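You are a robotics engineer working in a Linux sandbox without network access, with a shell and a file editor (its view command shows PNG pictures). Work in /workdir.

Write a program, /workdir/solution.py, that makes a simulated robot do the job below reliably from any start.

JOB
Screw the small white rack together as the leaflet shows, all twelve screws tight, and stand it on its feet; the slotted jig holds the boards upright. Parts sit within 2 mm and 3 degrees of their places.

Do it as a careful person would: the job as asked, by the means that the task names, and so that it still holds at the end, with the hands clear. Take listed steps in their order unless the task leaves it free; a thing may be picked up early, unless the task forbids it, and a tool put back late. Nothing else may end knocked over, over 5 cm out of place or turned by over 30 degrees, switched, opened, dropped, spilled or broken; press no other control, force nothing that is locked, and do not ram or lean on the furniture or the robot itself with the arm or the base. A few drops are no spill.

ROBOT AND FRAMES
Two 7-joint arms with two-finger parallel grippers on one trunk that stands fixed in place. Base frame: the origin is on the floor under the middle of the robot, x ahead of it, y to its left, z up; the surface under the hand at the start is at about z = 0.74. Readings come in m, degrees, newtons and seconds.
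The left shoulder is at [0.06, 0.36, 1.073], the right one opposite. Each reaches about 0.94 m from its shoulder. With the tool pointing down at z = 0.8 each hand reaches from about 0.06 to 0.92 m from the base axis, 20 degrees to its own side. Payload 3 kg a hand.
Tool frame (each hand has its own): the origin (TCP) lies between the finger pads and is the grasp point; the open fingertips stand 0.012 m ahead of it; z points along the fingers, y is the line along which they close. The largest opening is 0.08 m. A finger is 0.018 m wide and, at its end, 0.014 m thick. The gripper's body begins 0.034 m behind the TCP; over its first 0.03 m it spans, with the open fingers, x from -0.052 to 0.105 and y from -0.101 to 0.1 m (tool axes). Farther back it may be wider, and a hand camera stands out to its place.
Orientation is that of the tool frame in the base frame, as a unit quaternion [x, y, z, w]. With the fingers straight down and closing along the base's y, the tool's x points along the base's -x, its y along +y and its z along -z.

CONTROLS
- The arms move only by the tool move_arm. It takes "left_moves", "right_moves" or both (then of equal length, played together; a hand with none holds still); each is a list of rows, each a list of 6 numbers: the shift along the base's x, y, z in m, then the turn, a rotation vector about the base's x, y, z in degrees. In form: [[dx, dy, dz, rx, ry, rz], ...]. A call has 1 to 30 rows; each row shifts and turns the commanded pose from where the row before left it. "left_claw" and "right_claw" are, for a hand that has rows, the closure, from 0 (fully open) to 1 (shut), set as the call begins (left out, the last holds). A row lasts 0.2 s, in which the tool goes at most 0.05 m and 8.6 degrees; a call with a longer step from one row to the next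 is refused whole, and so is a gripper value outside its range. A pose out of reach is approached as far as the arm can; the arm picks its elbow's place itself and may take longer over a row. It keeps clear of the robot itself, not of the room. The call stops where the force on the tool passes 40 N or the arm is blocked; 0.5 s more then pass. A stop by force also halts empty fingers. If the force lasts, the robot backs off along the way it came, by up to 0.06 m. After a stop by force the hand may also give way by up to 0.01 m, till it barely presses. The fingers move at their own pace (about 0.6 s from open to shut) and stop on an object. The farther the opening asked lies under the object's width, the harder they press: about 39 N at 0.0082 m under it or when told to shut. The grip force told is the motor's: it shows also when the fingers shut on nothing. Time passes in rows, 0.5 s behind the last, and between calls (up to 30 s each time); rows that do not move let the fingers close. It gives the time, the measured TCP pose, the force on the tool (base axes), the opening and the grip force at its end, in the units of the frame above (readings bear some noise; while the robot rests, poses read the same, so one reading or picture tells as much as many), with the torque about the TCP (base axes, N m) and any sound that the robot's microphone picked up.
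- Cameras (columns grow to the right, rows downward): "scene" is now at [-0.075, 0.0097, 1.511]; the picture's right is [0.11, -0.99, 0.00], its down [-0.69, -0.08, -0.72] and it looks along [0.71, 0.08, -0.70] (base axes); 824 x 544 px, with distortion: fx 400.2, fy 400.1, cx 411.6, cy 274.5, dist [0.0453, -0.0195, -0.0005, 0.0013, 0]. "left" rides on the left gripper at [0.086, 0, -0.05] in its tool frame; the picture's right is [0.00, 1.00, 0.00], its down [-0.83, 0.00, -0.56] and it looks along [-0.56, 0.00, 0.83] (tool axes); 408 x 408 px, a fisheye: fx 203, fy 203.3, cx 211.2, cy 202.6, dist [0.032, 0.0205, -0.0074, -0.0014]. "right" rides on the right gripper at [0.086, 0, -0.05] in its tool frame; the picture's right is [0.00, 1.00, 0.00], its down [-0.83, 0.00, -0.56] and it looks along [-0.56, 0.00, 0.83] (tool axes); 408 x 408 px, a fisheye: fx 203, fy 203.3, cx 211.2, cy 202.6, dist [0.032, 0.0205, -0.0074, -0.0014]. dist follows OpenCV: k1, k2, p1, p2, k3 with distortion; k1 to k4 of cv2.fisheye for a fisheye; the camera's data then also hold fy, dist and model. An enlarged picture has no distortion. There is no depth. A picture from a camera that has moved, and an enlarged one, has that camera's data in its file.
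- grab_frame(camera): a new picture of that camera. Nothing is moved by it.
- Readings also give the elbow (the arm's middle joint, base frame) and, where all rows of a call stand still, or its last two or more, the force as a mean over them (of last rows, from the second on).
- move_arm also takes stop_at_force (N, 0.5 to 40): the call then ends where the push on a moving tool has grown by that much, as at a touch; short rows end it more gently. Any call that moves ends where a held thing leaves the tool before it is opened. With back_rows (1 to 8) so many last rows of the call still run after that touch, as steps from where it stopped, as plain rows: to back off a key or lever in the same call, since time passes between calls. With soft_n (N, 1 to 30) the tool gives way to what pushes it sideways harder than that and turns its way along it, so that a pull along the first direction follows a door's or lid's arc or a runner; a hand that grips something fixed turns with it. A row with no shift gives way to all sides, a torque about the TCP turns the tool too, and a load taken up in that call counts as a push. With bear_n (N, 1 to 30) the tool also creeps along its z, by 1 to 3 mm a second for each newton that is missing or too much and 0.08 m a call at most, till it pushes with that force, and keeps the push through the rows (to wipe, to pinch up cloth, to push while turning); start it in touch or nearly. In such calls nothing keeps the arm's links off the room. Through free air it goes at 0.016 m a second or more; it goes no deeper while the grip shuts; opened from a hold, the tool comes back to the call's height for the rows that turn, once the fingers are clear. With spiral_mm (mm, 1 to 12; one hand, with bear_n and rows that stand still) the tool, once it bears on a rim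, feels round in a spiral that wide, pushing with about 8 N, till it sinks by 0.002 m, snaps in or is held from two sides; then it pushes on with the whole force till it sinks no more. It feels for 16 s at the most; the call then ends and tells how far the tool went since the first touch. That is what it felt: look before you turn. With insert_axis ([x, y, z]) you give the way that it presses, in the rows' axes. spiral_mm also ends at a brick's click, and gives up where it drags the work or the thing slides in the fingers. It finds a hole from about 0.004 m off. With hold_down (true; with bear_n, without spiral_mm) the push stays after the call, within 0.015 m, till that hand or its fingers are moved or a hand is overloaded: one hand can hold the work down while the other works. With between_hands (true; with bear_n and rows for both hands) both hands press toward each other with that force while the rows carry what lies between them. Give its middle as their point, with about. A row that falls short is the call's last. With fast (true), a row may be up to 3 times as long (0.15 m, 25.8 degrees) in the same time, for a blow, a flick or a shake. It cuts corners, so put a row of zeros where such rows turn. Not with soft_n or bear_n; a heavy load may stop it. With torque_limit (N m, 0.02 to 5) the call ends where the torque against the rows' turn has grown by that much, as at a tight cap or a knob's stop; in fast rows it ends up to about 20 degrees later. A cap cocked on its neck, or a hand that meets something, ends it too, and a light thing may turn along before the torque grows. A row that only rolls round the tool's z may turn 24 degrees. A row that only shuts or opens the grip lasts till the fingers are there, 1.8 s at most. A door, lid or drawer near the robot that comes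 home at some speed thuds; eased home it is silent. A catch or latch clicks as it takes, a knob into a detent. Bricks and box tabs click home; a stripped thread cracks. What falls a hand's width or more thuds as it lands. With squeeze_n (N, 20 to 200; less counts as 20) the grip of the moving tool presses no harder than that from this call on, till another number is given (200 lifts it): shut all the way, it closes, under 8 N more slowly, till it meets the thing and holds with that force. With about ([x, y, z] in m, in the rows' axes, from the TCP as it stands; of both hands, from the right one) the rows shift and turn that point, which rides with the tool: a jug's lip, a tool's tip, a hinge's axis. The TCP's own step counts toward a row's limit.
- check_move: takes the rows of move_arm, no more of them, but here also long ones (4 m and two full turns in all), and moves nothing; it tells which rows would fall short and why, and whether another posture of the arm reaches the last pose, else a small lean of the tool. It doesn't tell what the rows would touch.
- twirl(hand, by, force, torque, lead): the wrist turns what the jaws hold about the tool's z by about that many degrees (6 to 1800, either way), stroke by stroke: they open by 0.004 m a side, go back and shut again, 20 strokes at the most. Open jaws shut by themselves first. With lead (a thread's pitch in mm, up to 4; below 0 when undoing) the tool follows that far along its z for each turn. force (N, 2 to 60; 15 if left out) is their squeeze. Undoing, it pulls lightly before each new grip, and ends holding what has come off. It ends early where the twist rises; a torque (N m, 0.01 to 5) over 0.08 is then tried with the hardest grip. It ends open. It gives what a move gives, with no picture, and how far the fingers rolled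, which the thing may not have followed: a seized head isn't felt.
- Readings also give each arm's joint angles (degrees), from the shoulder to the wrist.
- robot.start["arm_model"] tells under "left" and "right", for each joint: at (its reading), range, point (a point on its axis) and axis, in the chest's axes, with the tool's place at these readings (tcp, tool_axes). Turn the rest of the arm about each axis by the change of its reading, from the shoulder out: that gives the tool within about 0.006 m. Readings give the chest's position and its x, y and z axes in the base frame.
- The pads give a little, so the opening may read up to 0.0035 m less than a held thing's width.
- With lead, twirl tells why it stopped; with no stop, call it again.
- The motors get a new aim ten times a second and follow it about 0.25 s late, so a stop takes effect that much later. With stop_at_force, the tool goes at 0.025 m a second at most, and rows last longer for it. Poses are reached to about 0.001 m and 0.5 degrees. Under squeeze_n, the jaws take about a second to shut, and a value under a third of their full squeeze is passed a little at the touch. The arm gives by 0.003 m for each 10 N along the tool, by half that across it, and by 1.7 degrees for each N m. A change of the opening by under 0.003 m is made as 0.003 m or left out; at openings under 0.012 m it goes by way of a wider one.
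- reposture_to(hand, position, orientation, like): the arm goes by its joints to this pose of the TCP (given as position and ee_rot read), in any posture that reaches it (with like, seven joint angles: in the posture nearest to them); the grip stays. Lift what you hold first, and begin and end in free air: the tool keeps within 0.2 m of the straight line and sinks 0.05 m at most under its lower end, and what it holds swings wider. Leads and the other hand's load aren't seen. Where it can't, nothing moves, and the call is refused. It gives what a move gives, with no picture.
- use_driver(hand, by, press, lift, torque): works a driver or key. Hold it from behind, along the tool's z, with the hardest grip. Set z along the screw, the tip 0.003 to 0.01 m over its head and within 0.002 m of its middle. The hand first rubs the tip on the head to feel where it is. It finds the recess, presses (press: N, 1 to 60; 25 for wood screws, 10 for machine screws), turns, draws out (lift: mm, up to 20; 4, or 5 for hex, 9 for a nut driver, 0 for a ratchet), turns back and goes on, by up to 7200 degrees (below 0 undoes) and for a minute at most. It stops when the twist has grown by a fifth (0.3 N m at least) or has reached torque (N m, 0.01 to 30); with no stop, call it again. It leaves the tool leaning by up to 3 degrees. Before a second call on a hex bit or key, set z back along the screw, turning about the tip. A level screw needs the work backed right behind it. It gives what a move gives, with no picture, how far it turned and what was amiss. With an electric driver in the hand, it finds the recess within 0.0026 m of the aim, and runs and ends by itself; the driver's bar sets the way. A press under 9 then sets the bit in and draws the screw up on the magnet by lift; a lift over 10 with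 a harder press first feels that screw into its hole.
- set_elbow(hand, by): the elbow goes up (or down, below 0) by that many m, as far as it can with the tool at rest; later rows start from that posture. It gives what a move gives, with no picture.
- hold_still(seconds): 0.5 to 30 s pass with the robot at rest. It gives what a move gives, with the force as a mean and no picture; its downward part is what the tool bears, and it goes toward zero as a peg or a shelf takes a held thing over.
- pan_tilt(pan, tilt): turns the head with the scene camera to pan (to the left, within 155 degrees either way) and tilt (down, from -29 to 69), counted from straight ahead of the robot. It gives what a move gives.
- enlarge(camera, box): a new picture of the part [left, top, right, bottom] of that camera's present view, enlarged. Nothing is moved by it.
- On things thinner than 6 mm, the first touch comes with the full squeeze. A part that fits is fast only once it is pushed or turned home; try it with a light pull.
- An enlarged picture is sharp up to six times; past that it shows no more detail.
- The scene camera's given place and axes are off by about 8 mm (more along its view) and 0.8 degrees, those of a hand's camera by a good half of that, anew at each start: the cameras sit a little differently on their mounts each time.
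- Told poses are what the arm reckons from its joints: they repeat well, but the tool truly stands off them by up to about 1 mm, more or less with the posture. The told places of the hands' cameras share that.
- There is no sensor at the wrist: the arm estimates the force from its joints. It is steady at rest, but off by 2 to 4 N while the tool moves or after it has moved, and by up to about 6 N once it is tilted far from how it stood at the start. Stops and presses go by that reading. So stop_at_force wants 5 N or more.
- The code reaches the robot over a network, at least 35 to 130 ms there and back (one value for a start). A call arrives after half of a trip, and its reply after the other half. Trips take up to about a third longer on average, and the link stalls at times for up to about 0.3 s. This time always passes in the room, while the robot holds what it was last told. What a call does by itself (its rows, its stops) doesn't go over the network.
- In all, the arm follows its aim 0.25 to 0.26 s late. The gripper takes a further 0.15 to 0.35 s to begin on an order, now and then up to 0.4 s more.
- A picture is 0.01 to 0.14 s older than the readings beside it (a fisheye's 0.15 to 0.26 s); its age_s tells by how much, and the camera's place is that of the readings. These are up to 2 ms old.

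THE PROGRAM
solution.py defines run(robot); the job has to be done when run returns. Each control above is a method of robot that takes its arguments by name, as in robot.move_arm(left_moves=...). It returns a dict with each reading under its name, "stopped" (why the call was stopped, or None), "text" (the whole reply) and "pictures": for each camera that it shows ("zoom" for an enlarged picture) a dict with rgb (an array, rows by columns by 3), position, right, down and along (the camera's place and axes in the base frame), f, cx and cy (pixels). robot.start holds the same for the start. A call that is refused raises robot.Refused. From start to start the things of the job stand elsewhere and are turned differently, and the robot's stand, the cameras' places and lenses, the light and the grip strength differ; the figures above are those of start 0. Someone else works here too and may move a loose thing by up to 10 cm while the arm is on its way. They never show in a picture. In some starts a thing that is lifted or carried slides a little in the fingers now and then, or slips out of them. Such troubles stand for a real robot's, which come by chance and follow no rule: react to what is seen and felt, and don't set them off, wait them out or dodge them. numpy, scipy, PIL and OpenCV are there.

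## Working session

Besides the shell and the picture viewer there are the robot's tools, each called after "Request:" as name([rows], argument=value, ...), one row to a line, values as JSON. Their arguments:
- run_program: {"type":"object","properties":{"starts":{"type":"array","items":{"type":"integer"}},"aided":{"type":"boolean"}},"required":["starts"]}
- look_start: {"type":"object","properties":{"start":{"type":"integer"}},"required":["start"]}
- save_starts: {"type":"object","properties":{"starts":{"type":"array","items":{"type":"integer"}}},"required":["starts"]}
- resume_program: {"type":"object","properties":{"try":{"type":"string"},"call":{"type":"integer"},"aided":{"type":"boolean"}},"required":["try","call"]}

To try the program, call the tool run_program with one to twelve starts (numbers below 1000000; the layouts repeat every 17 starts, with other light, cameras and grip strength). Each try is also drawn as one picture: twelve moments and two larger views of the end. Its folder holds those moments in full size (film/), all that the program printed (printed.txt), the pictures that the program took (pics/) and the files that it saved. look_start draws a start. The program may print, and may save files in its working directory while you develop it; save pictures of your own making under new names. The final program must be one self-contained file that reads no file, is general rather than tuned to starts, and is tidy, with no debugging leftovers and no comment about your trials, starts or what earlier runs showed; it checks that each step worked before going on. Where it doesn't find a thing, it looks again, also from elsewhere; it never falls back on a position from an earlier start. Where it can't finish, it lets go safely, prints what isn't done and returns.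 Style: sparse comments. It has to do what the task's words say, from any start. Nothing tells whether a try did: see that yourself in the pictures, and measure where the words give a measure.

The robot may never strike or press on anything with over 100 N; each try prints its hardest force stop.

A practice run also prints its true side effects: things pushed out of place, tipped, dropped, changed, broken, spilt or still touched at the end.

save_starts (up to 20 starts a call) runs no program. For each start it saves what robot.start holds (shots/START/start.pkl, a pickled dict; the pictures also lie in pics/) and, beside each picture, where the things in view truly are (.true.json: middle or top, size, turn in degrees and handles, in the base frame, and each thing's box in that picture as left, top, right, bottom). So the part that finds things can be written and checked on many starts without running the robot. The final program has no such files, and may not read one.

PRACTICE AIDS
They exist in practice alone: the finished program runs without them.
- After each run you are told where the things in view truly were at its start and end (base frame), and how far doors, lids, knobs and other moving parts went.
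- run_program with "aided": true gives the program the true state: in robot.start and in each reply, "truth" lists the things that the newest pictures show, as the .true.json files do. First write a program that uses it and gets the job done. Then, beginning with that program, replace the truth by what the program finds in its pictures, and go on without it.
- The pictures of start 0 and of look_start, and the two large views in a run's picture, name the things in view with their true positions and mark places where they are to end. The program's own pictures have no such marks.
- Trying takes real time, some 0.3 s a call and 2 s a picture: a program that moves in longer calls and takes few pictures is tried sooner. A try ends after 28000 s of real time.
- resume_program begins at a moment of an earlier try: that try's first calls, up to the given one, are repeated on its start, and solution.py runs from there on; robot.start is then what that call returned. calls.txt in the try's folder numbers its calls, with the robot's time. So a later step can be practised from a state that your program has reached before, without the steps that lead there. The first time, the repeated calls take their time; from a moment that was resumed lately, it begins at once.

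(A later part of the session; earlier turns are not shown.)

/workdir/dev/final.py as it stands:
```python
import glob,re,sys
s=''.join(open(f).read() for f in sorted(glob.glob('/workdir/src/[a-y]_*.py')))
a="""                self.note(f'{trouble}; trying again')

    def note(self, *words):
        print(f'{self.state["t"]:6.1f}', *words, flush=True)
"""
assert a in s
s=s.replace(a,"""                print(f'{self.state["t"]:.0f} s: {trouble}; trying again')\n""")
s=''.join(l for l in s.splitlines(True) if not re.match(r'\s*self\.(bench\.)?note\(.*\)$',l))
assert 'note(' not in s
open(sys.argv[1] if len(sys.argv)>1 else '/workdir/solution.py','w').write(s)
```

```bash
cd /workdir; cat src/i_screws.py
```

```text
# ---------------------------------------------------------------- handling screws

HEAD = np.array([0, 0, -0.0006])
PROUD = SCREW_LENGTH - THICK
CARRY_TILT, HOVER, APEX, SWEEP, FAIR = 25, 0.03, 0.053, 0.032, 8
LANES = [(x, y, BLOCK) for ys in ((0.012, -0.05), (-0.019, -0.078)) for x in (-0.079, -0.122, -0.036) for y in ys]
LANES += [(x, y, 0) for y in (-0.14, -0.172) for x in (-0.079, -0.122, -0.036)]
LANDINGS = [(0, 0.008, 0.008), (1, 0.021, 0.008), (3, 0.006, 0.006), (3, 0.024, 0.006)]
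STUD = Boxes([(-0.005, 0.005), (-0.005, 0.005), (0, PROUD)])
RACK_SPACE = Boxes([(-0.075, 0.07), (-0.16, 0.19), (-JIG_HEIGHT, 0.16)])


def tiles(arm, pose, half, size=0.19):
    """Close pictures that cover a rectangle."""
    xs, ys = (np.linspace(-h, h, 1 + int(np.ceil(2 * h / size))) for h in half)
    return [arm.look(pose(rectangle(x, y)[:, 0]), 6) for x in zip(xs, xs[1:]) for y in zip(ys, ys[1:])]


def stands(screw):
    return screw.R[2, 2] > 0.999


def lying(head, yaw):
    return Pose(head, spin(Z * yaw) @ spin(-Y * 90))


def rolled(screw, degrees):
    """A lying screw rolls like a cone, round a point beyond its tip."""
    return screw.turned(spin(Z * degrees), screw(-Z * APEX))


def pinches(screw, holder, direct, boxes, limit):
    """Tool poses that take a screw, as (cost, pose, opening), the best first.

    The fingertips stand on a floor, and the pads swing a lying screw into line as they shut.
    A direct pinch is one by the head, with the tip pointing away from the camera."""
    way = heading(-screw.R[:, 2])
    if stands(screw):
        return [(abs(yaw) / 90, Pose.holding(Z * 0.005, screw(HEAD), attitude(yaw, tilt)), 0.015)
                for yaw in sorted(range(-90, 91, 15), key=abs) for tilt in (20, 15)]
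    spine = screw(np.linspace(HEAD, TIP, 31))
    radii = np.interp(np.arange(31), [0, 3], [HEAD_RADIUS, SHANK_RADIUS])
    found = []
    for yaw, tilt in itertools.product(way + np.arange(-12, 13, 6) if direct else holder.yaw + np.arange(0, 360, 7.5),
                                       (0, 5, -6, 8, 12, -12, 15, 25, -35, -45)):
        R, slope, skew = attitude(yaw, tilt), np.sin(np.radians(tilt)), abs(wrap(yaw - way, 180))
        slant = min(skew / (12 if direct else 35), 1.8) ** 2 + (tilt / 14) ** 2
        if slant > limit or HAND.at(Pose.holding(Z * 0.008, spine[12], R)).gap(boxes) < -0.016:
            continue
        along, y, _ = (spine @ attitude(yaw)).T
        for k, offset in itertools.product([0] if direct else [0, 10, 17, 23], (0, -0.003, 0.003, -0.0055, 0.0055, -0.0075, 0.0075)):
            x = along - along[k] + offset
            between = np.nonzero(abs(x) < 0.0105 + radii)[0]
            for floor in holder.p[2] + np.array([0, PLATE, BLOCK, JIG_HEIGHT]):
                bites = spine[:, 2] - floor - 0.009 * abs(slope) + np.clip(x, -0.009, 0.009) * slope
                if not (0.002 if direct else 0.0005) < bites[k] < 0.012:
                    continue
                low, high = (y - radii)[between].min(), (y + radii)[between].max()
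                # A screw that swings far slides off the pads, and one held by its ends may shoot out.
                outermost = abs(x[[0, -1]]).max()
                risk = (5 + max(0, outermost - 0.006) / 0.0007 if outermost < 0.012 else
                        max(0, (skew - 60) / 7 + x[0] * np.sign(x[-1] - x[0]) / 0.0014) * (k == 0))
                cost = (slant + risk + (offset / 0.004) ** 2 + 2.5 * (k > 0) + max(0, 2 - bites[k] / 0.001)
                        + skew / 45 * np.clip(1 - bites[between[[0, -1]]].min() / 0.0007, 0, 3))
                pad = np.array([offset, y[k] - (low + high) / 2, FINGERTIP - bites[k]])
                found.append((cost, Pose.holding(pad, spine[k], R), max(high - low + 0.005, 0.013)))
    return sorted(found, key=lambda pinch: pinch[0])


class Picker(Toolkeeper):
    """Finds the screws and picks them up."""

    def __init__(self, robot):
        super().__init__(robot)
        self.used, self.scans, self.sweeps, self.counted = 0, 0, 0, False
        self.failures, self.mirages, self.raked, self.holder_home = [], [], [], None

    @property
    def screws(self):
        return [thing for thing in self.things if thing.shape is SCREW]

    def obstacles(self, without=()):
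        return sum((STUD.at(self.frame.pose @ Pose(HOLES[k])) for k in self.loose), super().obstacles(without))

    def floor_at(self, point):
        floor = self.table
        for thing in (self.holder, self.jig):
            boxes = thing.shape.solid
            under = (abs(thing.pose.local(point) - boxes.c) < boxes.h)[:, :2].all(1)
            floor = np.max(thing.pose.p[2] + (boxes.c + boxes.h)[under, 2], initial=floor)
        return floor

    def rest(self, pose, within=0.003):
        """A lying screw's pose with its ends put on the floor under them, where they nearly are."""
        ends = [end + Z * (gap if abs(gap := self.floor_at(end) + height - end[2]) < within else 0)
                for end, height in ((pose.p, HEAD_RADIUS), (pose(TIP), SHANK_RADIUS))]
        return screw_at(*ends)

    def failed_at(self, pose):
        return sum(np.linalg.norm(tool(Z * FINGERTIP) - pose(TIP / 3)) < 0.018 for tool in self.failures)

    def judge(self, views, guess, cover):
        """The pose of a screw that may lie near the guess, and how likely it is one; a real one rests on something."""
        flat, best = self.rest(guess), (guess, 0)
        for start, free, less in ((flat, freedom(flat, (X, Y), [Z]), 0), (guess, FREE[:5], 0.035)):
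            if best[1] < 0.93:
                pose, score = fit_screw(views, start, cover, free, crown=4)
                lift = min(end[2] - radius - self.floor_at(end) for end, radius in ((pose.p, HEAD_RADIUS), (pose(TIP), SHANK_RADIUS)))
                amiss = max(0, lift - 0.002, -0.003 - lift) + max(0, -0.0015 - SCREW.solid.at(pose).gap(self.holder.solid))
                best = max(best, (pose, score - less - 45 * amiss - 0.1 * (abs(pose.R[2, 2]) > 0.55)), key=lambda fit: fit[1])
        x, y, z = self.jig.pose.local(best[0](TIP / 2))
        in_slot = max(abs(x) / 0.055, abs(y) / 0.12, abs(wrap(y, PITCH)) / 0.011, abs(z) / 0.01) < 1
        return best[0], best[1] - in_slot - 0.1 * sum(overlap(best[0], mirage) > 0.3 for mirage in self.mirages)

    def count_screws(self, views, areas, steep=()):
        """The screws that the views show, as (pose, how likely), no more than are left."""
        holder, cover = self.holder.pose, self.others(*self.screws).grown([0.0012, 0.0012, -0.001])
        found = [(Pose(head), 1) for head in holder(HOLDER.holes) + Z * (PLATE + SCREW_LENGTH - BLOCK)
                 if head_shows(views, head, cover) > 0.75]
        guesses = [screw.pose for screw in self.screws if not stands(screw.pose)]
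        guesses += [pose for area in areas for pose, _ in lying_screws(views, *area, cover)]
        guesses += [pose for area in steep for pose in leaning_screws(views, *area, cover)]
        fits = [self.judge(views, guess, cover) for guess in guesses if likeness(views, guess, cover) > 0.3]
        for pose, score in sorted(fits, key=lambda fit: 0.03 * self.failed_at(fit[0]) - fit[1]):
            if score > 0.72 and all(overlap(pose, other) < 0.5 for other, _ in found):
                found.append((self.rest(pose), score))
        return found[:2 * len(HOLES) - self.used]

    def scan_holder(self):
        """Find the holder and the screws that are not in the rack yet, each time from somewhat other places."""
        arm, holder, views = self.right, self.holder, []
        shift, self.scans = (0, 0.03, -0.03)[self.scans % 3], self.scans + 1
        self.park(self.left)
        for ahead, sideways in ((-0.14, 0.13), (0.03, 0.16), (0.04, 0.03), (0.01, -0.15), (-0.14, -0.13)):
            if self.take_stance(arm, holder.pose([ahead + shift, sideways - shift, 0]), (0, 15, -1, 0.31, 0)):
                views += tiles(arm, holder.pose @ Pose(-X * 0.025), (0.19, 0.18))
        if not self.fit(holder, views, reach=0.008, holes=10):
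            self.sight(arm, holder, FROM_ABOVE)
            raise Trouble('the screw holder is not where it was')
        self.hand_driver.pose, self.driver.pose = holder.pose, holder.pose @ Pose(DRIVER_HOLE)
        areas = [(holder.pose([-0.04, 0, 0]), (0.2, 0.24)), *((holder.pose(Z * height), (0.15, 0.1)) for height in (PLATE, BLOCK))]
        found = self.count_screws(views, areas)
        if sum(score > 0.78 for _, score in found) < 2 * len(HOLES) - self.used:
            middle, beyond = self.work_place.at_height(self.table).p + X * 0.05, holder.pose.p - Y * 0.36
            for ahead, place in itertools.product((-0.1, 0.12), (middle + Y * 0.12, middle - Y * 0.15, beyond)):
                if self.take_stance(arm, place + [ahead, shift, 0], (0, 15, -1, 0.42, 0)):
                    views += tiles(arm, Pose(place + X * (ahead + 0.05)), (0.15, 0.18))
            wider = [(middle, (0.17, 0.3)), (beyond, (0.22, 0.13)), (self.jig.pose.p, (0.07, 0.14))]
            found = self.count_screws(views, areas + wider, [(holder.pose.p, (0.18, 0.13)), areas[1]])
        self.things = [thing for thing in self.things if thing.shape is not SCREW] + [Thing(SCREW, pose) for pose, _ in found]
        self.note('screws', len(found), [(*holder.pose.local(p.p).round(3), round(heading(-p.R[:, 2])), round(s, 2)) for p, s in found])
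        self.counted, self.mirages = True, self.mirages if found else []

    def update_screws(self):
        """After a mishap, put down what the fingers still hold and count the screws anew."""
        arm = self.right
        if arm.held is self.driver:
            self.return_driver()
        if not self.counted:
            arm.held = None
            if arm.aim.p[2] < self.table + 0.06:
                arm.back_off(Z * 0.03, step=0.012)
            self.empty_fingers()
        if not self.counted or not self.screws:
            self.scan_holder()

    def plan_pinch(self, screw, direct, more=Boxes(), limit=40):
        """The cheapest pinch, where a tight place and each like pinch that has failed add to the cost; or None."""
        arm, walls = self.right, self.others(*self.screws) + more
        close = walls.near(screw.pose.p, 0.2)
        neighbours = sum((thing.solid for thing in self.screws if thing is not screw), Boxes())
        best, limit = None, min(limit, 3.5) if direct else limit
        for cost, pose, opening in pinches(screw.pose, self.holder.pose, direct, close, limit):
            if cost >= limit:
                break
            gap = fingers(opening).at(pose + Z * 0.003).gap(close)
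            if gap < 0.0003 or (gap := min(gap, HAND.at(pose).gap(close) - 0.0015)) < 0.0003:
                continue
            jaws = Boxes([(-0.009, 0.009), (-opening / 2 - 0.015, opening / 2 + 0.015), (0, FINGERTIP)]).at(pose)
            cost += max(0, 0.002 - gap) / 0.0007 + 4 * np.clip(1 - jaws.gap(neighbours) / 0.0015, 0, 2)
            cost += sum(1 + 5 * (distance < 0.004 and angle < 10) for distance, angle in map(pose.apart, self.failures)
                        if distance < 0.03)
            column = [pose.back(HOVER) + Z * z for z in np.arange(0, 0.2, 0.015)]
            if (cost < limit and sum((arm.hand(above, opening, False) for above in column), Boxes()).gap(walls) > 0.003
                    and self.room(arm, [pose + Z * 0.003, *column[::5]], walls, opening) > 0):
                best, limit = (cost, pose, opening), cost
        return best

    def spot(self, screw, half):
        """Measure a screw from where the hand is, searching so far around."""
        arm, pose, upright = self.right, screw.pose, stands(screw.pose)
        view = arm.look(screw.corners(half * np.array([1, 1, 0.7])))
        cover = self.others(screw).grown([0.001, 0.001, -0.0005]) + arm.hand(view.tool)
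        floor = np.r_[pose.p[:2], self.floor_at(pose(TIP / 3))]
        guesses = [(pose, 0.7)] + [(self.rest(other), 0) for other, _ in lying_screws([view], floor, half, cover) if not upright]
        fits = [fit_screw([view], guess, cover, freedom(guess, (X, Y), [] if upright else [Z]), unseen=unseen)
                for guess, unseen in guesses]
        fits = [fit for fit in fits if all(overlap(fit[0], other.pose) < 0.5 for other in self.screws if other is not screw)]
        found, score = max(fits, key=lambda fit: fit[1] - 5 * fit[0].apart(pose)[0], default=(pose, 0))
        self.note('spot', round(score, 2), (found.p - pose.p) * 1e3, round(heading(-found.R[:, 2]) - heading(-pose.R[:, 2])))
        if score < 0.5:
            self.mirages.append(pose)
            raise Trouble('the screw is not where it was')
        screw.pose = found

    def reach(self, goal, width=None, rest=0):
        """Travel with the right hand. The arm drifts in posture on its way, so it goes to a tight place by its joints."""
        arm = self.right
        joints = arm.links.easy(goal)
        if joints is not None and arm.links.boxes(joints).gap(self.obstacles()) < 0.04:
            with contextlib.suppress(Barred):
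                self.swing(arm, goal)
                arm.move(width=width)
                self.note('swung', arm.joints, joints)
        self.travel(arm, goal, width, 0.003, rest=rest)

    def pinch(self, screw, pose, opening):
        """Take the screw and lift it; gives how far it hangs below the fingers."""
        arm, before, upright = self.right, screw.pose, stands(screw.pose)
        self.counted = False
        self.failures.append(pose)
        self.note('pinch', (pose.local(before([[0, 0, 0], TIP])) * 1e3).round().tolist(), round(heading(-pose.R[:, 0])))
        up = Z if upright else -pose.R[:, 2]
        self.reach(pose + up * HOVER, opening, 2)
        self.spot(screw, 0.012)
        fitted = screw.pose
        if max(np.linalg.norm(fitted(end) - before(end)) for end in (HEAD, TIP / 2)) > 0.004:
            self.settled()
            raise Trouble('the screw has rolled')
        pose = pose + (fitted.p - before.p) * [1, 1, 0]
        arm.move(pose + up * 0.006, step=0.005, rest=2, stop_at_force=12)
        arm.settle(pose + up * 0.006, Z * FINGERTIP, 1)
        arm.move(arm.aim - up * (0.006 if upright else 0.011), step=0.003, feel=True, stop_at_force=6)
        self.note('down', (arm.told.p - pose.p) * 1e3)
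        self.pinching()
        tool = arm.told
        arm.back_off(up * (HOVER + 0.012 * upright), step=0.012)
        self.note('width', arm.width)
        if arm.width < SHUT:
            # The very tips may hold it all the same.
            arm.move(tool + up * 0.009, step=0.012, feel=True, stop_at_force=8)
            self.let_go_of_screw(opening)
            raise Trouble('the fingers missed the screw')
        depths = np.linspace(0, SCREW_LENGTH, 31)
        spine = tool.local(fitted(-Z * depths[:, None]))
        if arm.width > 0.012:
            k, way = 15, heading(-fitted.R[:, 2])
        else:
            k = 0 if arm.width > 0.0045 else abs(spine[:, 0]).argmin()
            way = heading(tool.R[:, 0] * np.sign(spine[-1, 0] - spine[0, 0]))
< truncated lines 253-344 >
...lf.right.links.easy(path[-1] @ DRIVER_GRIP) is not None
                    and all(gear.at(pose + Z * 0.003).gap(walls) > -0.0005 for pose in path)):
                yield 14 + 500 * aside, path, self.rest(start + way * 0.025, 0.1)

    def plan_stroke(self, screw):
        """The stroke after which a screw is easiest to pinch, if that beats pinching it now."""
        plan = self.plan_pinch(screw, False)
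        start, best, limit = screw.pose, None, plan[0] - 1 if plan else 60
        for cost, path, end in sorted(list(self.strokes(screw, 0)) or self.strokes(screw, 12), key=lambda stroke: stroke[0]):
            screw.pose = end
            cost += 4 * sum(path[0].apart(done)[0] < 0.004 for done in self.raked)
            plan = self.plan_pinch(screw, False, limit=min(limit - cost, 20))
            nearer = np.subtract(*(np.linalg.norm(pose.p - self.right.links.shoulder) for pose in (start, end)))
            cost += plan[0] if plan else 35 - nearer / 0.004 + 25 * (nearer < -0.012)
            if cost < limit:
                best, limit = (cost, path, end), cost
        screw.pose = start
        return best

    def rake(self, screws):
        """Roll screws out of corners with the driver's bit; tells whether any could be."""
        arm, paths = self.right, []
        for screw in screws:
            if not stands(screw.pose) and (stroke := self.plan_stroke(screw)):
                self.note('stroke', round(stroke[0], 1), len(stroke[1]), self.holder.pose.local(screw.pose.p).round(3))
                paths.append(stroke[1])
                screw.pose, self.counted = stroke[2], False
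        if not paths:
            return False
        self.raked += [path[0] for path in paths]
        self.persist(self.take_driver)
        try:
            for path in paths:
                self.draw_bit([arm.carrying(pose) for pose in path])
        finally:
            self.persist(self.return_driver)
        return True

    def draw_bit(self, path):
        """Lower the bit from over the stand's height and draw it along the path; it gives up at any touch."""
        arm, near = self.right, path[0] + Z * 0.008
        self.reach(near + Z * STAND, rest=2)
        if not arm.move(near, step=0.005, rest=2, feel=True, stop_at_force=10):
            arm.settle(near, arm.grip.p, 1)
            slip = arm.aim.p - near.p
            if not arm.move(arm.aim - Z * 0.008, step=0.003, feel=True, stop_at_force=6):
                arm.move(*(Pose(pose.p + slip, arm.aim.R) for pose in path[1:]), step=0.002, feel=True, stop_at_force=8)
                self.note('raked')
        arm.back_off(Z * (near.p[2] + STAND - arm.aim.p[2]), step=0.012)

    def slide_holder(self, *shifts):
        """Drag the holder by its block to places so far from its present one; tells whether there was room to."""
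        arm, holder, boxes = self.right, self.holder.pose, self.others(self.holder)
        around = self.others(self.holder, self.driver, self.hand_driver, *self.screws)
        if HOLDER.solid.at(holder + shifts[0] + unit(shifts[0]) * 0.01 + Z * 0.006).gap(around) < 0.001:
            return False
        for ahead, aside, tilt in itertools.product(np.arange(-0.016, -0.125, -0.008), (0, 0.015, -0.015, 0.03, -0.03), (8, 20)):
            R = attitude(0, tilt)
            pose = holder @ Pose.holding(Z * FINGERTIP, (ahead, aside, 0), R).at_height(BLOCK + reach_down(R))
            if self.room(arm, [pose + Z * 0.025, pose], boxes, OPEN) > 0.003 < self.room(arm, [pose + shifts[0]], around, OPEN):
                self.note('slide', np.round(shifts, 3).tolist(), ahead, aside, tilt)
                self.counted = False
                self.drag(arm, pose, *(pose + shift for shift in shifts))
                for thing in (self.holder, self.driver, self.hand_driver):
                    thing.pose += shifts[-1]
                return True
        return False

    def sweep(self, screws):
        """Shift the holder toward a screw that lies along its side, and back, which leaves a gap; tells whether it did."""
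        holder = self.holder.pose
        for screw in screws:
            x, y, z = holder.local(screw.pose([HEAD, TIP])).T
            shift = holder.R[:, 1] * np.sign(y[0]) * SWEEP
            if z.max() < PLATE and abs(x).min() < 0.14 and 0.085 < abs(y).max() < 0.103 and self.slide_holder(shift, shift / 8):
                self.sweeps += 1
                return True
        return False

    def make_room(self, screws):
        """Shift the holder away from the rack where screws lie on that side; tells whether it did."""
        holder = self.holder.pose
        near = Boxes([(-0.145, 0.145), (0.09, 0.22), (0.1, 0.2)]).at(holder).gap(self.others(self.holder, self.driver)) < 0
        if (self.holder_home is None and near and any(0.02 < holder.local(screw.pose.p)[1] < 0.2 for screw in screws)
                and self.slide_holder(-Y * 0.055)):
            self.holder_home = holder.p
            return True
        return False

    def return_holder(self):
        if self.holder_home is None:
            return
        for _ in range(4):
            self.driver.pose = self.check_holder()
            shift = (self.holder_home - self.holder.pose.p) * [1, 1, 0]
            self.note('holder off', shift * 1e3)
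            if np.linalg.norm(shift) < 0.02:
                return
            self.slide_holder(shift * 0.9)
        raise Trouble('the screw holder does not slide back')

    def cheapest(self, screws, direct, limit):
        """The screw that is easiest to pinch, with the tool's pose and the opening; or None."""
        best = None
        for screw in sorted(screws, key=lambda screw: -screw.pose.p[2]):
            if limit > 0.5 and (plan := self.plan_pinch(screw, direct, limit=limit)):
                best, limit = (screw, *plan[1:]), plan[0]
        self.note('cost', direct, round(limit, 1), best and self.holder.pose.local(best[0].pose.p).round(3))
        return best

    def free_up(self, screws, insist=True):
        """Move one of the screws, or one in their way, to a lane, or else roll them; tells whether anything was done."""
        near = [other for other in self.screws if other in screws or other.pose.p[2] < self.table + BLOCK
                and any(other.solid.gap(screw.solid) < 0.02 for screw in screws)]
        plan = self.cheapest(screws, False, FAIR / 2) or self.cheapest(near, False, FAIR)
        if insist and not plan:
            if self.make_room(screws) or self.sweeps < 6 and self.sweep(screws) or len(self.raked) < 30 and self.rake(screws):
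                return True
            plan = self.cheapest(screws, False, 25)
        if plan:
            self.put_aside(plan[0], self.pinch(*plan))
        return bool(plan)

    def gather_screws(self):
        """Take away the screws that the rack would keep the hand from."""
        rack = RACK_SPACE.at(self.work_place) + JIG.solid.at(self.jig_home or self.jig.pose)
        for _ in range(16):
            self.update_screws()
            awkward = [screw for screw in self.screws if self.holder.pose.local(screw.pose(TIP / 2))[1] > -0.02
                       and self.failed_at(screw.pose) < 5 and not self.plan_pinch(screw, True, rack)]
            if not self.free_up(awkward, self.jig_home is not None):
                break
        self.park(self.right)

    def pivot(self):
        """Swing the pinched screw upright by drawing it over an edge of the holder's block."""
        arm, holder, head, boxes = self.right, self.holder.pose, self.right.grip.p, self.obstacles()
        for x, y, turn in ((-0.1375, -0.045, 0), (-0.1375, 0, 0), (-0.0925, -0.09, 90), (-0.1375, 0.045, 0)):
            edge, yaw = holder([x, y, BLOCK]), holder.yaw + turn
            path = [Pose.holding(head, edge - level(yaw) * back + Z * up, attitude(yaw, tilt)) for back, up, tilt in (
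                (0.032, 0.008, -33), (0.022, 0.01, -33), (0.014, 0.017, -33), (0.002, 0.021, -33), (0.002, 0.021, CARRY_TILT))]
            if all(arm.hand(pose, load=False).gap(boxes) > 0.002 and (joints := arm.links.easy(pose)) is not None
                   and arm.links.boxes(joints).gap(boxes) > 0.002 for pose in path):
                break
        else:
            raise Trouble('no edge of the holder is free')
        self.reach(path[0] + Z * 0.025)
        arm.raise_elbow()
        arm.move(path[0], step=0.012)
        arm.move(*path[1:], step=0.004, turn=6, about=head)
        arm.move(arm.aim + Z * 0.025 - level(yaw) * 0.004, step=0.012)
        arm.grip = Pose(head, attitude(0, CARRY_TILT).T)
        self.note('pivoted', arm.joints)

    def take_screw(self):
        """Bring a screw upright into the right hand."""
        for _ in range(8):
            self.update_screws()
            if plan := self.cheapest(self.screws, True, 3.5):
                screw, upright = plan[0], stands(plan[0].pose)
                laid_out = screw.pose.p[2] > self.table + BLOCK
                hanging = self.pinch(*plan)
                if (0.005 if laid_out else 0.0063) < self.right.width < 0.0085:
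                    if not upright:
                        self.pivot()
                    return screw
                if upright:
                    raise Trouble('the screw is not held by its head')
                self.put_aside(screw, hanging)
            elif not self.free_up(self.screws):
                self.counted = False
                break
        raise Shortage('no screw is within reach')


# ---------------------------------------------------------------- setting screws

class Fitter(Picker):
    """Stands the screws in their holes."""

    def __init__(self, robot):
        super().__init__(robot)
        self.frame_moved, self.offered = False, False

    def watch(self, point):
        """Put the left camera where it sees the point from the side."""
        arm = self.left
        for yaw, tilt, distance in itertools.product((-80, -65), (35, 25, 45), (0.34, 0.42)):
            pose = viewpoint(point, yaw, tilt, 70 - tilt, distance)
            if self.room(arm, [pose], self.obstacles() + self.right.body(), OPEN) > 0.02:
                if arm.aim.apart(pose)[0] > 0.005:
                    self.travel(arm, pose, OPEN, 0.015, rest=2)
                return
        raise Trouble('the left camera cannot get a side view')

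    def sight_hole(self, hole, points):
        """Pictures from both hands and the hole's place in them; the left one is shifted to agree with the right one."""
        views = [arm.look(points) for arm in (self.right, self.left)]
        pixels = [find_hole(view, Pose(hole), COUNTERSINK, 0.008) for view in views]
        if all(pixel is not None for pixel in pixels):
            rays, apart = [view.rays(pixel) for view, pixel in zip(views, pixels)], views[1].pose.p - views[0].pose.p
            near, far = np.linalg.lstsq(np.c_[rays[0], -rays[1]], apart, rcond=None)[0]
            seen, miss = views[0].pose.p + rays[0] * near, rays[0] * near - rays[1] * far - apart
            self.note('hole', (seen - hole) * 1e3, miss * 1e3)
            views[1].pose += miss
            self.frame_moved |= np.linalg.norm(seen - hole) > 0.003
            if np.linalg.norm(miss) < 0.003:
                return views, seen
        self.frame_moved = True
        raise Trouble('the hole is not where it was')

    def check_screw(self, views):
        """Measure how the screw hangs in the fingers."""
        arm, tool, best = self.right, views[0].tool, (None, 0)
        for lean, yaw in [(0, 0), *itertools.product((16, 32), range(0, 360, 45))]:
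            if best[1] < 0.9:
                fit = fit_screw(views, (tool @ arm.grip).turned(spin(level(yaw) * lean)), arm.hand(tool, load=False),
                                reaches=(0.005, 0.0025, 0.0012, 0.0008), unseen=0.7, rim=0, crown=0)
                best = max(best, fit, key=lambda fit: fit[1])
        if best[1] < 0.7:
            raise Trouble('the screw is not in the fingers')
        self.note('in hand', round(best[1], 2), (best[0].p - (tool @ arm.grip).p) * 1e3, spin_of(best[0].R @ (tool @ arm.grip).R.T))
        arm.grip = tool.inverse() @ best[0]

    def occupied(self, hole):
        """Whether the left camera sees a screw standing in the hole."""
        view, pose = self.left.look(hole + STUD.grown(0.015).corners()), Pose(hole + Z * (PROUD - 0.002))
        return fit_screw([view], pose, self.frame.solid, freedom(pose, (X, Z), [Y]))[1] > 0.32

    def straighten(self, R, hole):
        """The attitude that holds the screw as upright as there is room for, and how deep it can then go."""
        arm, boxes = self.right, self.obstacles()
        lean = spin_of(spin_between(R @ arm.grip.R[:, 2], Z))
        for left, depth in ((0, 0.013), (0, 0.01), (4, 0.009), (8, 0.008)):
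            turned = spin(lean * max(0, 1 - left / (np.linalg.norm(lean) + 1e-9))) @ R
            pose = Pose.holding(arm.grip(TIP), hole - Z * depth, turned)
            if arm.hand(pose, 0.016, False).gap(boxes) > 0.001 and arm.links.easy(pose, 1) is not None:
                return turned, depth
        raise Trouble('the screw does not hang upright')

    def lower_screw(self, screw, hole):
        """Stand the held screw in the hole and let go of it."""
        arm = self.right
        self.travel(arm, self.upright_over(hole, SCREW_LENGTH + 0.02, 0.033), margin=0.005)
        arm.move(arm.aim - Z * 0.012, step=0.008, rest=2)
        for _ in range(3):
            views, hole = self.sight_hole(hole, np.vstack([screw.corners(0.005), hole - Z * 0.008]))
            self.check_screw(views)
            tip = arm.grip(TIP)
            R, deepest = self.straighten(views[0].tool.R, hole)
            arm.settle(Pose.holding(tip, hole + Z * 0.003, R), tip)
            self.offered = True
            arm.move(arm.aim - Z * (0.003 + deepest), step=0.003, feel=True, stop_at_force=7)
            depth = hole[2] - arm.told(tip)[2]
            self.note('in', depth * 1e3, deepest)
            if depth > 0.65 * deepest:
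                return self.let_go_of_screw(0.016)
            arm.back_off(Z * (depth + 0.008), step=0.005, rest=2)
        raise Trouble('the screw does not go into its hole')

    def set_screw(self, index):
        """See to it that a screw stands in a hole of the frame."""
        self.update_screws()
        if self.frame_moved:
            self.park(self.right)
            self.sight(self.left, self.frame, FROM_ABOVE, FLAT)
            self.frame_moved = False
        hole, rung = self.frame.pose([HOLES[index], HOLES[index] * X])
        self.watch(rung)
        if self.offered and self.occupied(hole):
            self.counted = False
        else:
            self.offered, screw = False, self.take_screw()
            self.watch(rung)
            self.lower_screw(screw, hole)
            self.things.remove(screw)
            self.settled()
        self.loose.append(index)
        self.used, self.offered = self.used + 1, False
```

```bash
cd /workdir; python3 dev/final.py; OMP_NUM_THREADS=1 timeout 100 python3 -u /tmp/s1.py 2>&1 | tail -5; diff /tmp/solution_070.py solution.py | head -90; wc solution.py
```

```text
    turned [ 0.7 -1.6 -1.6] [-0.04, 0.2, 0.01] [  27.3443   34.6048   24.4839  115.3346 -132.4348   77.6744   57.    
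    down [ 0.  0. -2.] [ 0.7 -1.6 -1.6]
    reposture [-24. -28.   0. 143.   0.  66. -24.]
    standing 1.0
['jig', 'holder', 'driver', 'hand driver', 'insert', 'backdrop', 'backdrop', 'rack']
32a33,36
> class Shortage(Failure):
>     """No more screws can be had as things stand."""
> 
> 
1777c1781
<             for floor in holder.p[2] + np.array([0, PLATE, BLOCK]):
---
>             for floor in holder.p[2] + np.array([0, PLATE, BLOCK, JIG_HEIGHT]):
2138c2142
<         if (self.holder_home is None and near and any(holder.local(screw.pose.p)[1] > 0.02 for screw in screws)
---
>         if (self.holder_home is None and near and any(0.02 < holder.local(screw.pose.p)[1] < 0.2 for screw in screws)
2224c2228
<         raise Trouble('no screw is within reach')
---
>         raise Shortage('no screw is within reach')
2504a2509,2518
>     def drive_screws(self):
>         """Drive the loose screws, from the bottom board to the top one."""
>         self.park(self.left)
>         for index in sorted(self.loose):
>             self.persist(self.drive, index, tries=8)
>             if index not in self.tight:
>                 break
>         self.persist(self.return_driver)
>         self.persist(self.square_driver)
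> 
2506c2520
<         """Fix the frame that lies on the boards, from the bottom board to the top one."""
---
>         """Fix the frame that lies on the boards."""
2512,2518c2526
<             self.park(self.left)
<             for index in sorted(self.loose):
<                 self.persist(self.drive, index, tries=8)
<                 if index not in self.tight:
<                     break
<             self.persist(self.return_driver)
<             self.persist(self.square_driver)
---
>             self.drive_screws()
2535a2544,2547
>     def park(self, arm):
>         if arm.held is None or arm.held is not self.rack:
>             super().park(arm)
> 
2616a2629,2655
>     def clear_under_rack(self):
>         """Hold the rack aside while the right hand takes away the screws that have fallen into it or behind it."""
>         arm = self.left
>         self.persist(self.take_rack, self.frames)
>         place, lifted = self.rack.pose, arm.aim + Z * 0.055
>         for far in (0.4, 0.3, 0.2, 0):
>             if self.room(arm, lifted.toward(lifted + Y * far, 0.02, 8), self.obstacles(), start=arm.joints) > 0:
>                 break
>         arm.move(lifted, step=0.008)
>         arm.move(lifted + Y * far, step=0.015)
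>         self.counted = False
>         with contextlib.suppress(Failure):
>             self.persist(self.gather_screws, tries=6)
>         self.park(self.right)
>         self.turn_rack(place, 0)
>         self.things = [thing for thing in self.things if thing is not self.rack] + [self.shelves, *self.frames]
>         self.frame_moved = True
> 
>     def screw_second_frame(self):
>         for _ in range(2):
>             with contextlib.suppress(Shortage):
>                 return self.screw_frame()
>             while self.loose:
>                 self.drive_screws()
>             self.clear_under_rack()
>         self.screw_frame()
> 
2657c2696
<                 ('screw that down', self.screw_frame, 1),
---
>                 ('screw that down', self.screw_second_frame, 1),
  2714  16504 137782 solution.py
```

```bash
cd /workdir; python3 - <<'E'
import glob,os,collections,time
B=collections.defaultdict(list)
for d in sorted(glob.glob('runs/0[4-7]*')):
    try: n=sum(1 for _ in open(d+'/calls.txt')); t=os.path.getmtime(d+'/calls.txt')
    except Exception: continue
    B[d[5:8]].append((n,t))
last=None
for k,v in B.items():
    t=max(x[1] for x in v); t0=min(x[1] for x in v)
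    print(k,len(v),max(x[0] for x in v),sum(x[0] for x in v),time.strftime('%d %H:%M',time.gmtime(t0)),time.strftime('%H:%M',time.gmtime(t)), last and round((t-last)/60)); last=t
E
cat dev/b.sh; cat src/h_parts.py
```

```text
040 1 673 673 01 00:00 00:00 None
041 1 727 727 01 00:00 00:00 0.0
042 4 953 2947 01 00:00 00:00 0.0
043 12 79 910 01 00:00 00:00 0.0
044 5 77 378 01 00:00 00:00 0.0
045 1 269 269 01 00:00 00:00 0.0
046 1 855 855 01 00:00 00:00 0.0
047 1 1232 1232 01 00:00 00:00 0.0
048 1 1213 1213 01 00:00 00:00 0.0
049 12 1388 8922 01 00:00 00:00 0.0
050 12 2022 14108 01 00:00 00:00 0.0
051 12 2066 18655 01 00:00 00:00 0.0
052 1 1 1 01 00:00 00:00 0.0
053 12 1781 16346 01 00:00 00:00 0.0
054 1 197 197 01 00:00 00:00 0.0
055 12 3568 19606 01 00:00 00:00 0.0
056 1 2366 2366 01 00:00 00:00 0.0
058 12 1567 15904 01 00:00 00:00 0.0
059 12 2812 18552 01 00:00 00:00 0.0
060 1 424 424 01 00:00 00:00 0.0
061 1 1422 1422 01 00:00 00:00 0.0
062 12 1648 16388 01 00:00 00:00 0.0
063 1 551 551 01 00:00 00:00 0.0
064 1 705 705 01 00:00 00:00 0.0
065 1 728 728 01 00:00 00:00 0.0
066 1 693 693 01 00:00 00:00 0.0
067 12 1656 16231 01 00:00 00:00 0.0
068 1 3 3 01 00:00 00:00 0.0
069 12 1765 17088 01 00:00 00:00 0.0
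070 12 2865 18736 01 00:00 00:00 0.0
#!/bin/bash
# b.sh [checkpoint.pkl] <<< code : all src + dev helpers + CK + stdin -> solution.py
cd /workdir; { cat src/[a-y]_*.py dev/rec.py; if [ -n "$1" ]; then python -c "import base64,zlib,sys;print('CK=zlib.decompress(base64.b64decode(%r))'%base64.b64encode(zlib.compress(open('$1','rb').read())).decode())"; fi; cat -; } > solution.py; python -m py_compile solution.py


# ---------------------------------------------------------------- frames, jig and boards

def frame_grips():
    """Tool poses on a lying frame with the width they meet, the best first."""
    places = [(0, 0, 90, 0.016), (0.04, 0.0555, 0, THICK), (0.04, -0.0555, 0, THICK)]
    for (u, v, yaw, width), tilt, side, roll in itertools.product(places, (10, 25, 35), (0, 180), (0, 180)):
        R = attitude(yaw + side, tilt, roll)
        yield Pose((u, v, reach_down(R) - 0.0105), R), width


BOARD_GRIP = Pose((-0.01, 0, BOARD_WIDTH / 2 - 0.013), attitude(0, 10))
UPRIGHT = spin(Y * 90) @ spin(X * 180)
CORNER = np.array([BOARD_LENGTH / 2, 0, BOARD_WIDTH / 2])
BOARD_SIDES = Shape('board', BOARD.solid, edges=BOARD.edges[BOARD.edges[:, :2, 0].max(1) > 0])
DOWN = dict(insert_axis=[0, 0, -1], feel=True)


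def slot_offset(view, rim, pitch=0.0001):
    """How far to the side of its expected place on the rim a slot shows."""
    tones = view.plan(grid(rim, (0.0025, 0.015), pitch)).mean(axis=(1, 2))
    steps = np.gradient(cv2.GaussianBlur(tones[None], (0, 0), 2.5)[0])
    width = round(SLOT_RIM / pitch)
    match = np.sqrt(np.maximum(-steps[:-width], 0) * np.maximum(steps[width:], 0))
    return (match.argmax() - (len(match) - 1) / 2) * pitch if match.max() > 0.015 else 0.0


def board_slide(view, board, pitch=0.0002):
    """How far along a held board its bare upper end shows from its expected place; 0 where that is unclear."""
    tones = view.plan(grid(board @ Pose(CORNER * [-1, 0, 1] + X * 0.015), (0.035, 0.004), pitch)).mean(0)
    steps = np.convolve(tones[:, 0] - tones[:, 2], np.repeat([-0.1, 0.1], 10), 'valid')[:-55]
    steps *= [np.ptp(tones[k + 15:k + 75].mean(1)) < 0.25 for k in range(len(steps))]
    return (steps.argmax() + 9.5) * pitch - 0.02 if steps.max() > 0.12 else 0.0


class Joiner(Workshop):
    """Handles the frames, the jig and the boards."""

    def choose(self, arm, thing, grips, goals):
        """A grip that serves both where the thing is and at one of the goals."""
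        boxes = self.others(thing)
        for sway, (grip, width), goal in itertools.product((0.035, 0.015, 0), grips, goals):
            if all(self.room(arm, [pose @ grip + Z * 0.04, pose @ grip], boxes, width + 0.014, sway=sway) > 0.001
                   for pose in (thing.pose, goal)):
                return grip, width, goal
        raise Trouble(f'no grip on the {thing.shape.name} is within reach')

    def grasp(self, arm, thing, grip, width, hover=0.04, free=LEVEL):
        """Hover over the grip, look once more, go down and shut the fingers."""
        self.travel(arm, thing.pose @ grip + Z * hover, width=width + 0.014, rest=2)
        before = thing.pose
        if not self.fit(thing, self.glance(arm, thing), free) or before.apart(thing.pose)[0] > 0.01:
            raise Trouble(f'the {thing.shape.name} is not where it was')
        goal = thing.pose @ grip
        arm.move(goal + Z * 0.014, step=0.02)
        arm.move(goal, step=0.005, stop_at_force=12)
        arm.take(thing, width)

    def set_down(self, arm, goal, width, hover=0.03):
        tool = arm.carrying(goal)
        self.travel(arm, tool + Z * hover)
        arm.move(tool + Z * 0.008, step=0.015)
        arm.move(tool - Z * 0.002, step=0.003, feel=True, stop_at_force=8)
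        arm.release(width)
        arm.back_off(Z * 0.04)

    def inspect_frame(self, frame):
        """Measure a frame and see which way its round corner lies."""
        self.sight(self.left, frame, FROM_ABOVE, FREE)
        self.take_stance(self.left, frame.pose.p - X * 0.12 * abs(frame.pose.R[0, 0]), FROM_ABOVE)
        ends = [self.left.look(frame.pose(rectangle((u - 0.05, u + 0.05), (-0.08, 0.08))[:, 0])) for u in (-0.145, 0.145)]
        frame.shape, frame.pose = identify_frame(ends, frame.pose)

    def clear_work_place(self):
        """Lay the first frame on the second."""
        arm, (first, second) = self.left, self.frames
        if not arm.held:
            for frame in (second, first):
                self.inspect_frame(frame)
            if first.shape is second.shape:
                raise Trouble('the frames do not look like a pair')
            goals = [second.pose @ Pose((0.02, 0, THICK), spin(Z * turn)) @ Pose(-X * 0.02) for turn in (0, 180)]
            grip, width, self.pile = self.choose(arm, first, frame_grips(), goals)
            self.grasp(arm, first, grip, width)
        arm.move(arm.aim + Z * 0.03, step=0.015)
        self.set_down(arm, self.pile, arm.width + 0.014)
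        self.park(arm)

    def drag(self, arm, first, *poses):
        """Press the open fingertips on a thing's top at the first pose, and drag it through the others."""
        self.travel(arm, first + Z * 0.025, OPEN)
        arm.raise_elbow()
        arm.move(first + Z * 0.004, step=0.008)
        arm.move(rest=5, bear_n=26, **DOWN)
        for pose in poses:
            arm.move(pose, step=0.008, turn=1.5, bear_n=26, **DOWN)
        arm.back_off(Z * 0.04)

    def drag_jig(self, goal):
        arm, jig = self.left, self.jig
        for tilt, back, yaw in ((15, 0.01, 0), (22, 0.01, 0), (30, 0.01, 0), (30, 0.025, -15), (38, 0.035, -20)):
            R = attitude(yaw, tilt)
            first, last = (pose @ Pose((-back, 0, reach_down(R)), R) for pose in (jig.pose, goal))
            if self.room(arm, [first + Z * 0.025, first, *first.toward(last, 0.03, 5)], self.others(jig), OPEN) > 0.002:
                return self.drag(arm, first, last)
        raise Trouble('the jig is out of reach')

    def fetch_jig(self):
        jig, goal = self.jig, self.work_place
        for attempt in range(7):
            self.sight(self.left, jig, FROM_ABOVE, FLAT, OPEN, moved=self.jig_home is not None)
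            self.jig_home = self.jig_home or jig.pose
            distance, angle = jig.pose.apart(goal)
            if distance < 0.01 + 0.002 * attempt and angle < 4 + attempt:
                return self.park(self.left)
            # The arm gives and the fingers slip, so the hand goes a little farther than the jig is to.
            beyond = -np.sign(jig.pose.yaw) * min(abs(jig.pose.yaw), 2 + attempt)
            self.drag_jig(goal.turned(spin(Z * beyond)) + unit(goal.p - jig.pose.p) * 0.006)
            jig.pose = goal
        raise Trouble('the jig does not slide')

    def in_slot(self, slot):
        return self.jig.pose @ Pose((0, slot * PITCH, BOARD_LENGTH / 2 - SLOT_DEPTH), UPRIGHT)

    def entering(self, slot, ahead, depth, lean=0):
        """The tool pose with the held board's near corner so far from its place in the slot's mouth."""
        seat, axes = self.in_slot(slot), self.jig.pose.R
        return self.left.carrying(Pose.holding(CORNER, seat(CORNER) + axes @ [ahead, 0, SLOT_DEPTH - depth],
                                               spin(-axes[:, 1] * lean) @ seat.R))

    def check_board(self, turns):
        """Measure how the board sits in the fingers, in which it may have turned; gives the view of its lower end."""
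        arm, board = self.left, self.left.held
        views = [arm.look(board.pose(Boxes([span, (-0.012, 0.012), (0.04, 0.055)]).corners()))
                 for span in ((-0.09, -0.03), (0.03, 0.09))]
        tool = views[0].tool
        cover = self.others(board) + arm.hand(tool, load=False)
        free = np.vstack([FREE[[1, 2, 5]], np.r_[np.cross(arm.grip.inverse().p, Y) * np.radians(0.5), Y * 0.5]])
        pose, *_ = max((refine(BOARD_SIDES, views, tool @ Pose(R=spin(Y * turn)) @ arm.grip, free, cover=cover)
                        for turn in turns), key=lambda fit: fit[2])
        pose, share, _ = refine(BOARD_SIDES, views, pose @ Pose(X * board_slide(views[0], pose)), free, cover=cover)
        self.note('board in hand', round(share, 2), (tool @ arm.grip).local(pose.p) * 1e3, spin_of((tool @ arm.grip).R.T @ pose.R))
        if share > 0.4:
            board.pose, arm.grip = pose, tool.inverse() @ pose
        return views[1]

    def lead_in(self, slot, aside):
        """Put the board's near corner in, swing the board upright along the slot's end and push; tells whether it is in."""
        arm, jig = self.left, self.jig
        view = self.check_board((0, 7, -7))
        window = jig.pose.local(view.hit(view.project(arm.held.pose(CORNER)), jig.pose.p))[0] - 0.0035
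        offset = slot_offset(view, jig.pose @ Pose((window, slot * PITCH, 0)))
        self.note('slot', offset * 1e3, window)
        jig.pose += jig.pose.R[:, 1] * offset
        corner, before, start = arm.grip(CORNER), arm.grip, self.entering(slot, 0.006, -0.005, 8)
        arm.settle(start + jig.pose.R[:, 1] * aside, corner, 3)
        trim = start.inverse() @ arm.aim
        for path, step, force in (([(0.006, 0.007, 8)], 0.002, 8), ([(-0.001, 0.007, 8), (-0.002, 0.007, 0)], 0.002, 10),
                                  ([(-0.001, 0.015, 0), (0, SLOT_DEPTH + 0.006, 0)], 0.003, 10)):
            if arm.move(*(self.entering(slot, *place) @ trim for place in path), step=step, turn=1.2, about=corner,
                        feel=True, stop_at_force=force):
                break

        def short():
            return arm.told.p[2] - self.entering(slot, 0, SLOT_DEPTH).p[2]

        self.note('short', short() * 1e3, path, arm.force, arm.reading('wrist_torque'))
        if SLOT_DEPTH / 2 > short() > 0.004:
            arm.move(rest=5, bear_n=18, **DOWN)
        self.check_board((0, 7, -7, 15, -15))
        self.note('turned', before.apart(arm.grip), short() * 1e3)
        if short() < 0.007 and before.apart(arm.grip)[1] < 4:
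            return True
        arm.back_off(Z * max(SLOT_DEPTH + 0.01 - short(), 0.01), step=0.005)
        return False

    def insert_board(self, board, slot):
        arm = self.left
        if arm.held:
            self.travel(arm, arm.aim + [-0.05, 0.15, 0.15])
            self.sight(self.right, self.jig, FROM_ABOVE, FLAT)
            self.park(self.right)
        else:
            self.sight(arm, self.jig, FROM_ABOVE, FLAT, OPEN)
            self.sight(arm, board, FROM_ABOVE, FLAT)
            self.grasp(arm, board, BOARD_GRIP, THICK, free=FLAT)
            arm.move(arm.aim + Z * 0.045, step=0.015)
        for aside in (0, 0, -0.0012, 0.0012):
            self.travel(arm, self.entering(slot, 0.006, -0.02, 8), margin=0.004)
            arm.move(self.entering(slot, 0.006, -0.01, 8), step=0.004, rest=2, feel=True, stop_at_force=10)
            if self.lead_in(slot, aside):
                break
        else:
            raise Trouble('the board does not go into its slot')
        arm.release(0.034)
        arm.back_off(self.jig.pose.R @ [-0.05, 0, 0.01], step=0.02)
        board.pose = self.in_slot(slot)

    def stand_boards(self):
        for board, slot in zip(self.boards, (-1, 0, 1)):
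            self.persist(self.insert_board, board, slot)
        self.shelves = Thing(SHELVES, self.jig.pose @ Pose.flat(0, 0, BOARD_LENGTH - SLOT_DEPTH, 90))
        self.things = [thing for thing in self.things if thing not in self.boards] + [self.shelves]

    def find_holes(self, thing):
        """Where the six holes of the standing boards or of a frame on them are, seen from close above."""
        views = self.sight(self.left, thing, FROM_CLOSE, FLAT, OPEN)
        places = thing.pose(HOLES)
        for k, place in enumerate(places):
            pixel = find_hole(views[k // 2], Pose(place), thing.shape.radius, 0.002)
            if pixel is not None:
                places[k] = views[k // 2].hit(pixel, place)
        self.note('holes at', (thing.pose.local(places) - HOLES)[:, :2].ravel() * 1e3)
        return places

    def lay_frame(self, frame):
        """Lay the frame on the boards with its holes over their pilot holes."""
        arm, shelves = self.left, self.shelves
        if arm.held:
            self.set_down(arm, self.pile, arm.width + 0.014)
        if frame.pose.p[2] < shelves.pose.p[2]:
            self.pilots, self.pile = self.find_holes(shelves), None
        aim = goal = shelves.pose + Z * THICK
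        grip, width, _ = self.choose(arm, frame, frame_grips(), [goal])
        self.sight(arm, frame, FROM_ABOVE, FREE)
        self.pile, errors = self.pile or frame.pose, []
        for allowed in (0.0011, 0.0011, 0.0013, 0.0016, 0.002):
            self.grasp(arm, frame, grip, width, free=FREE)
            if frame.pose.p[2] > shelves.pose.p[2]:
                arm.move(arm.aim + Z * 0.004, step=0.004, rest=2)
            else:
                arm.move(arm.aim + Z * 0.03, step=0.015)
                self.travel(arm, arm.carrying(aim) + Z * 0.02, rest=2)
            self.check_grip(arm)
            arm.move(arm.carrying(aim) + Z * 0.003, step=0.008, rest=2)
            arm.settle(arm.carrying(aim) + Z * 0.003, arm.grip.p, 3)
            arm.move(arm.aim - Z * 0.003, step=0.002, rest=1)
            arm.release(width + 0.012)
            arm.back_off(Z * 0.03, step=0.01)
            frame.pose = goal
            self.misses = (self.pilots - self.find_holes(frame)) * [1, 1, 0]
            miss = np.linalg.norm((goal(HOLES) - frame.pose(HOLES))[:, :2], axis=1).max()
            self.note('misses', round(miss * 1e3, 1), self.misses[:, :2].ravel() * 1e3)
            if miss < allowed:
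                self.frame, self.loose, self.tight = frame, [], []
                return
            # The arm's small errors depend on its posture and come again, so the next aim makes up for them.
            errors.append([*(frame.pose.p - aim.p)[:2], wrap(frame.pose.yaw - aim.yaw)])
            x, y, turn = np.median(errors, 0)
            aim = goal.turned(spin(-Z * turn)) - np.array([x, y, 0])
        raise Trouble('the frame does not come to lie over the pilot holes')
```

```bash
cd /workdir; cp solution.py /tmp/solution_071.py; rm -rf /tmp/src_071; cp -r src /tmp/src_071; python3 -m py_compile solution.py; grep -c "self.note" solution.py; python3 dev/lint.py | tail -5
```

```text
0
undefined top u
undefined top v
undefined top ys
undefined top x
undefined top y
```

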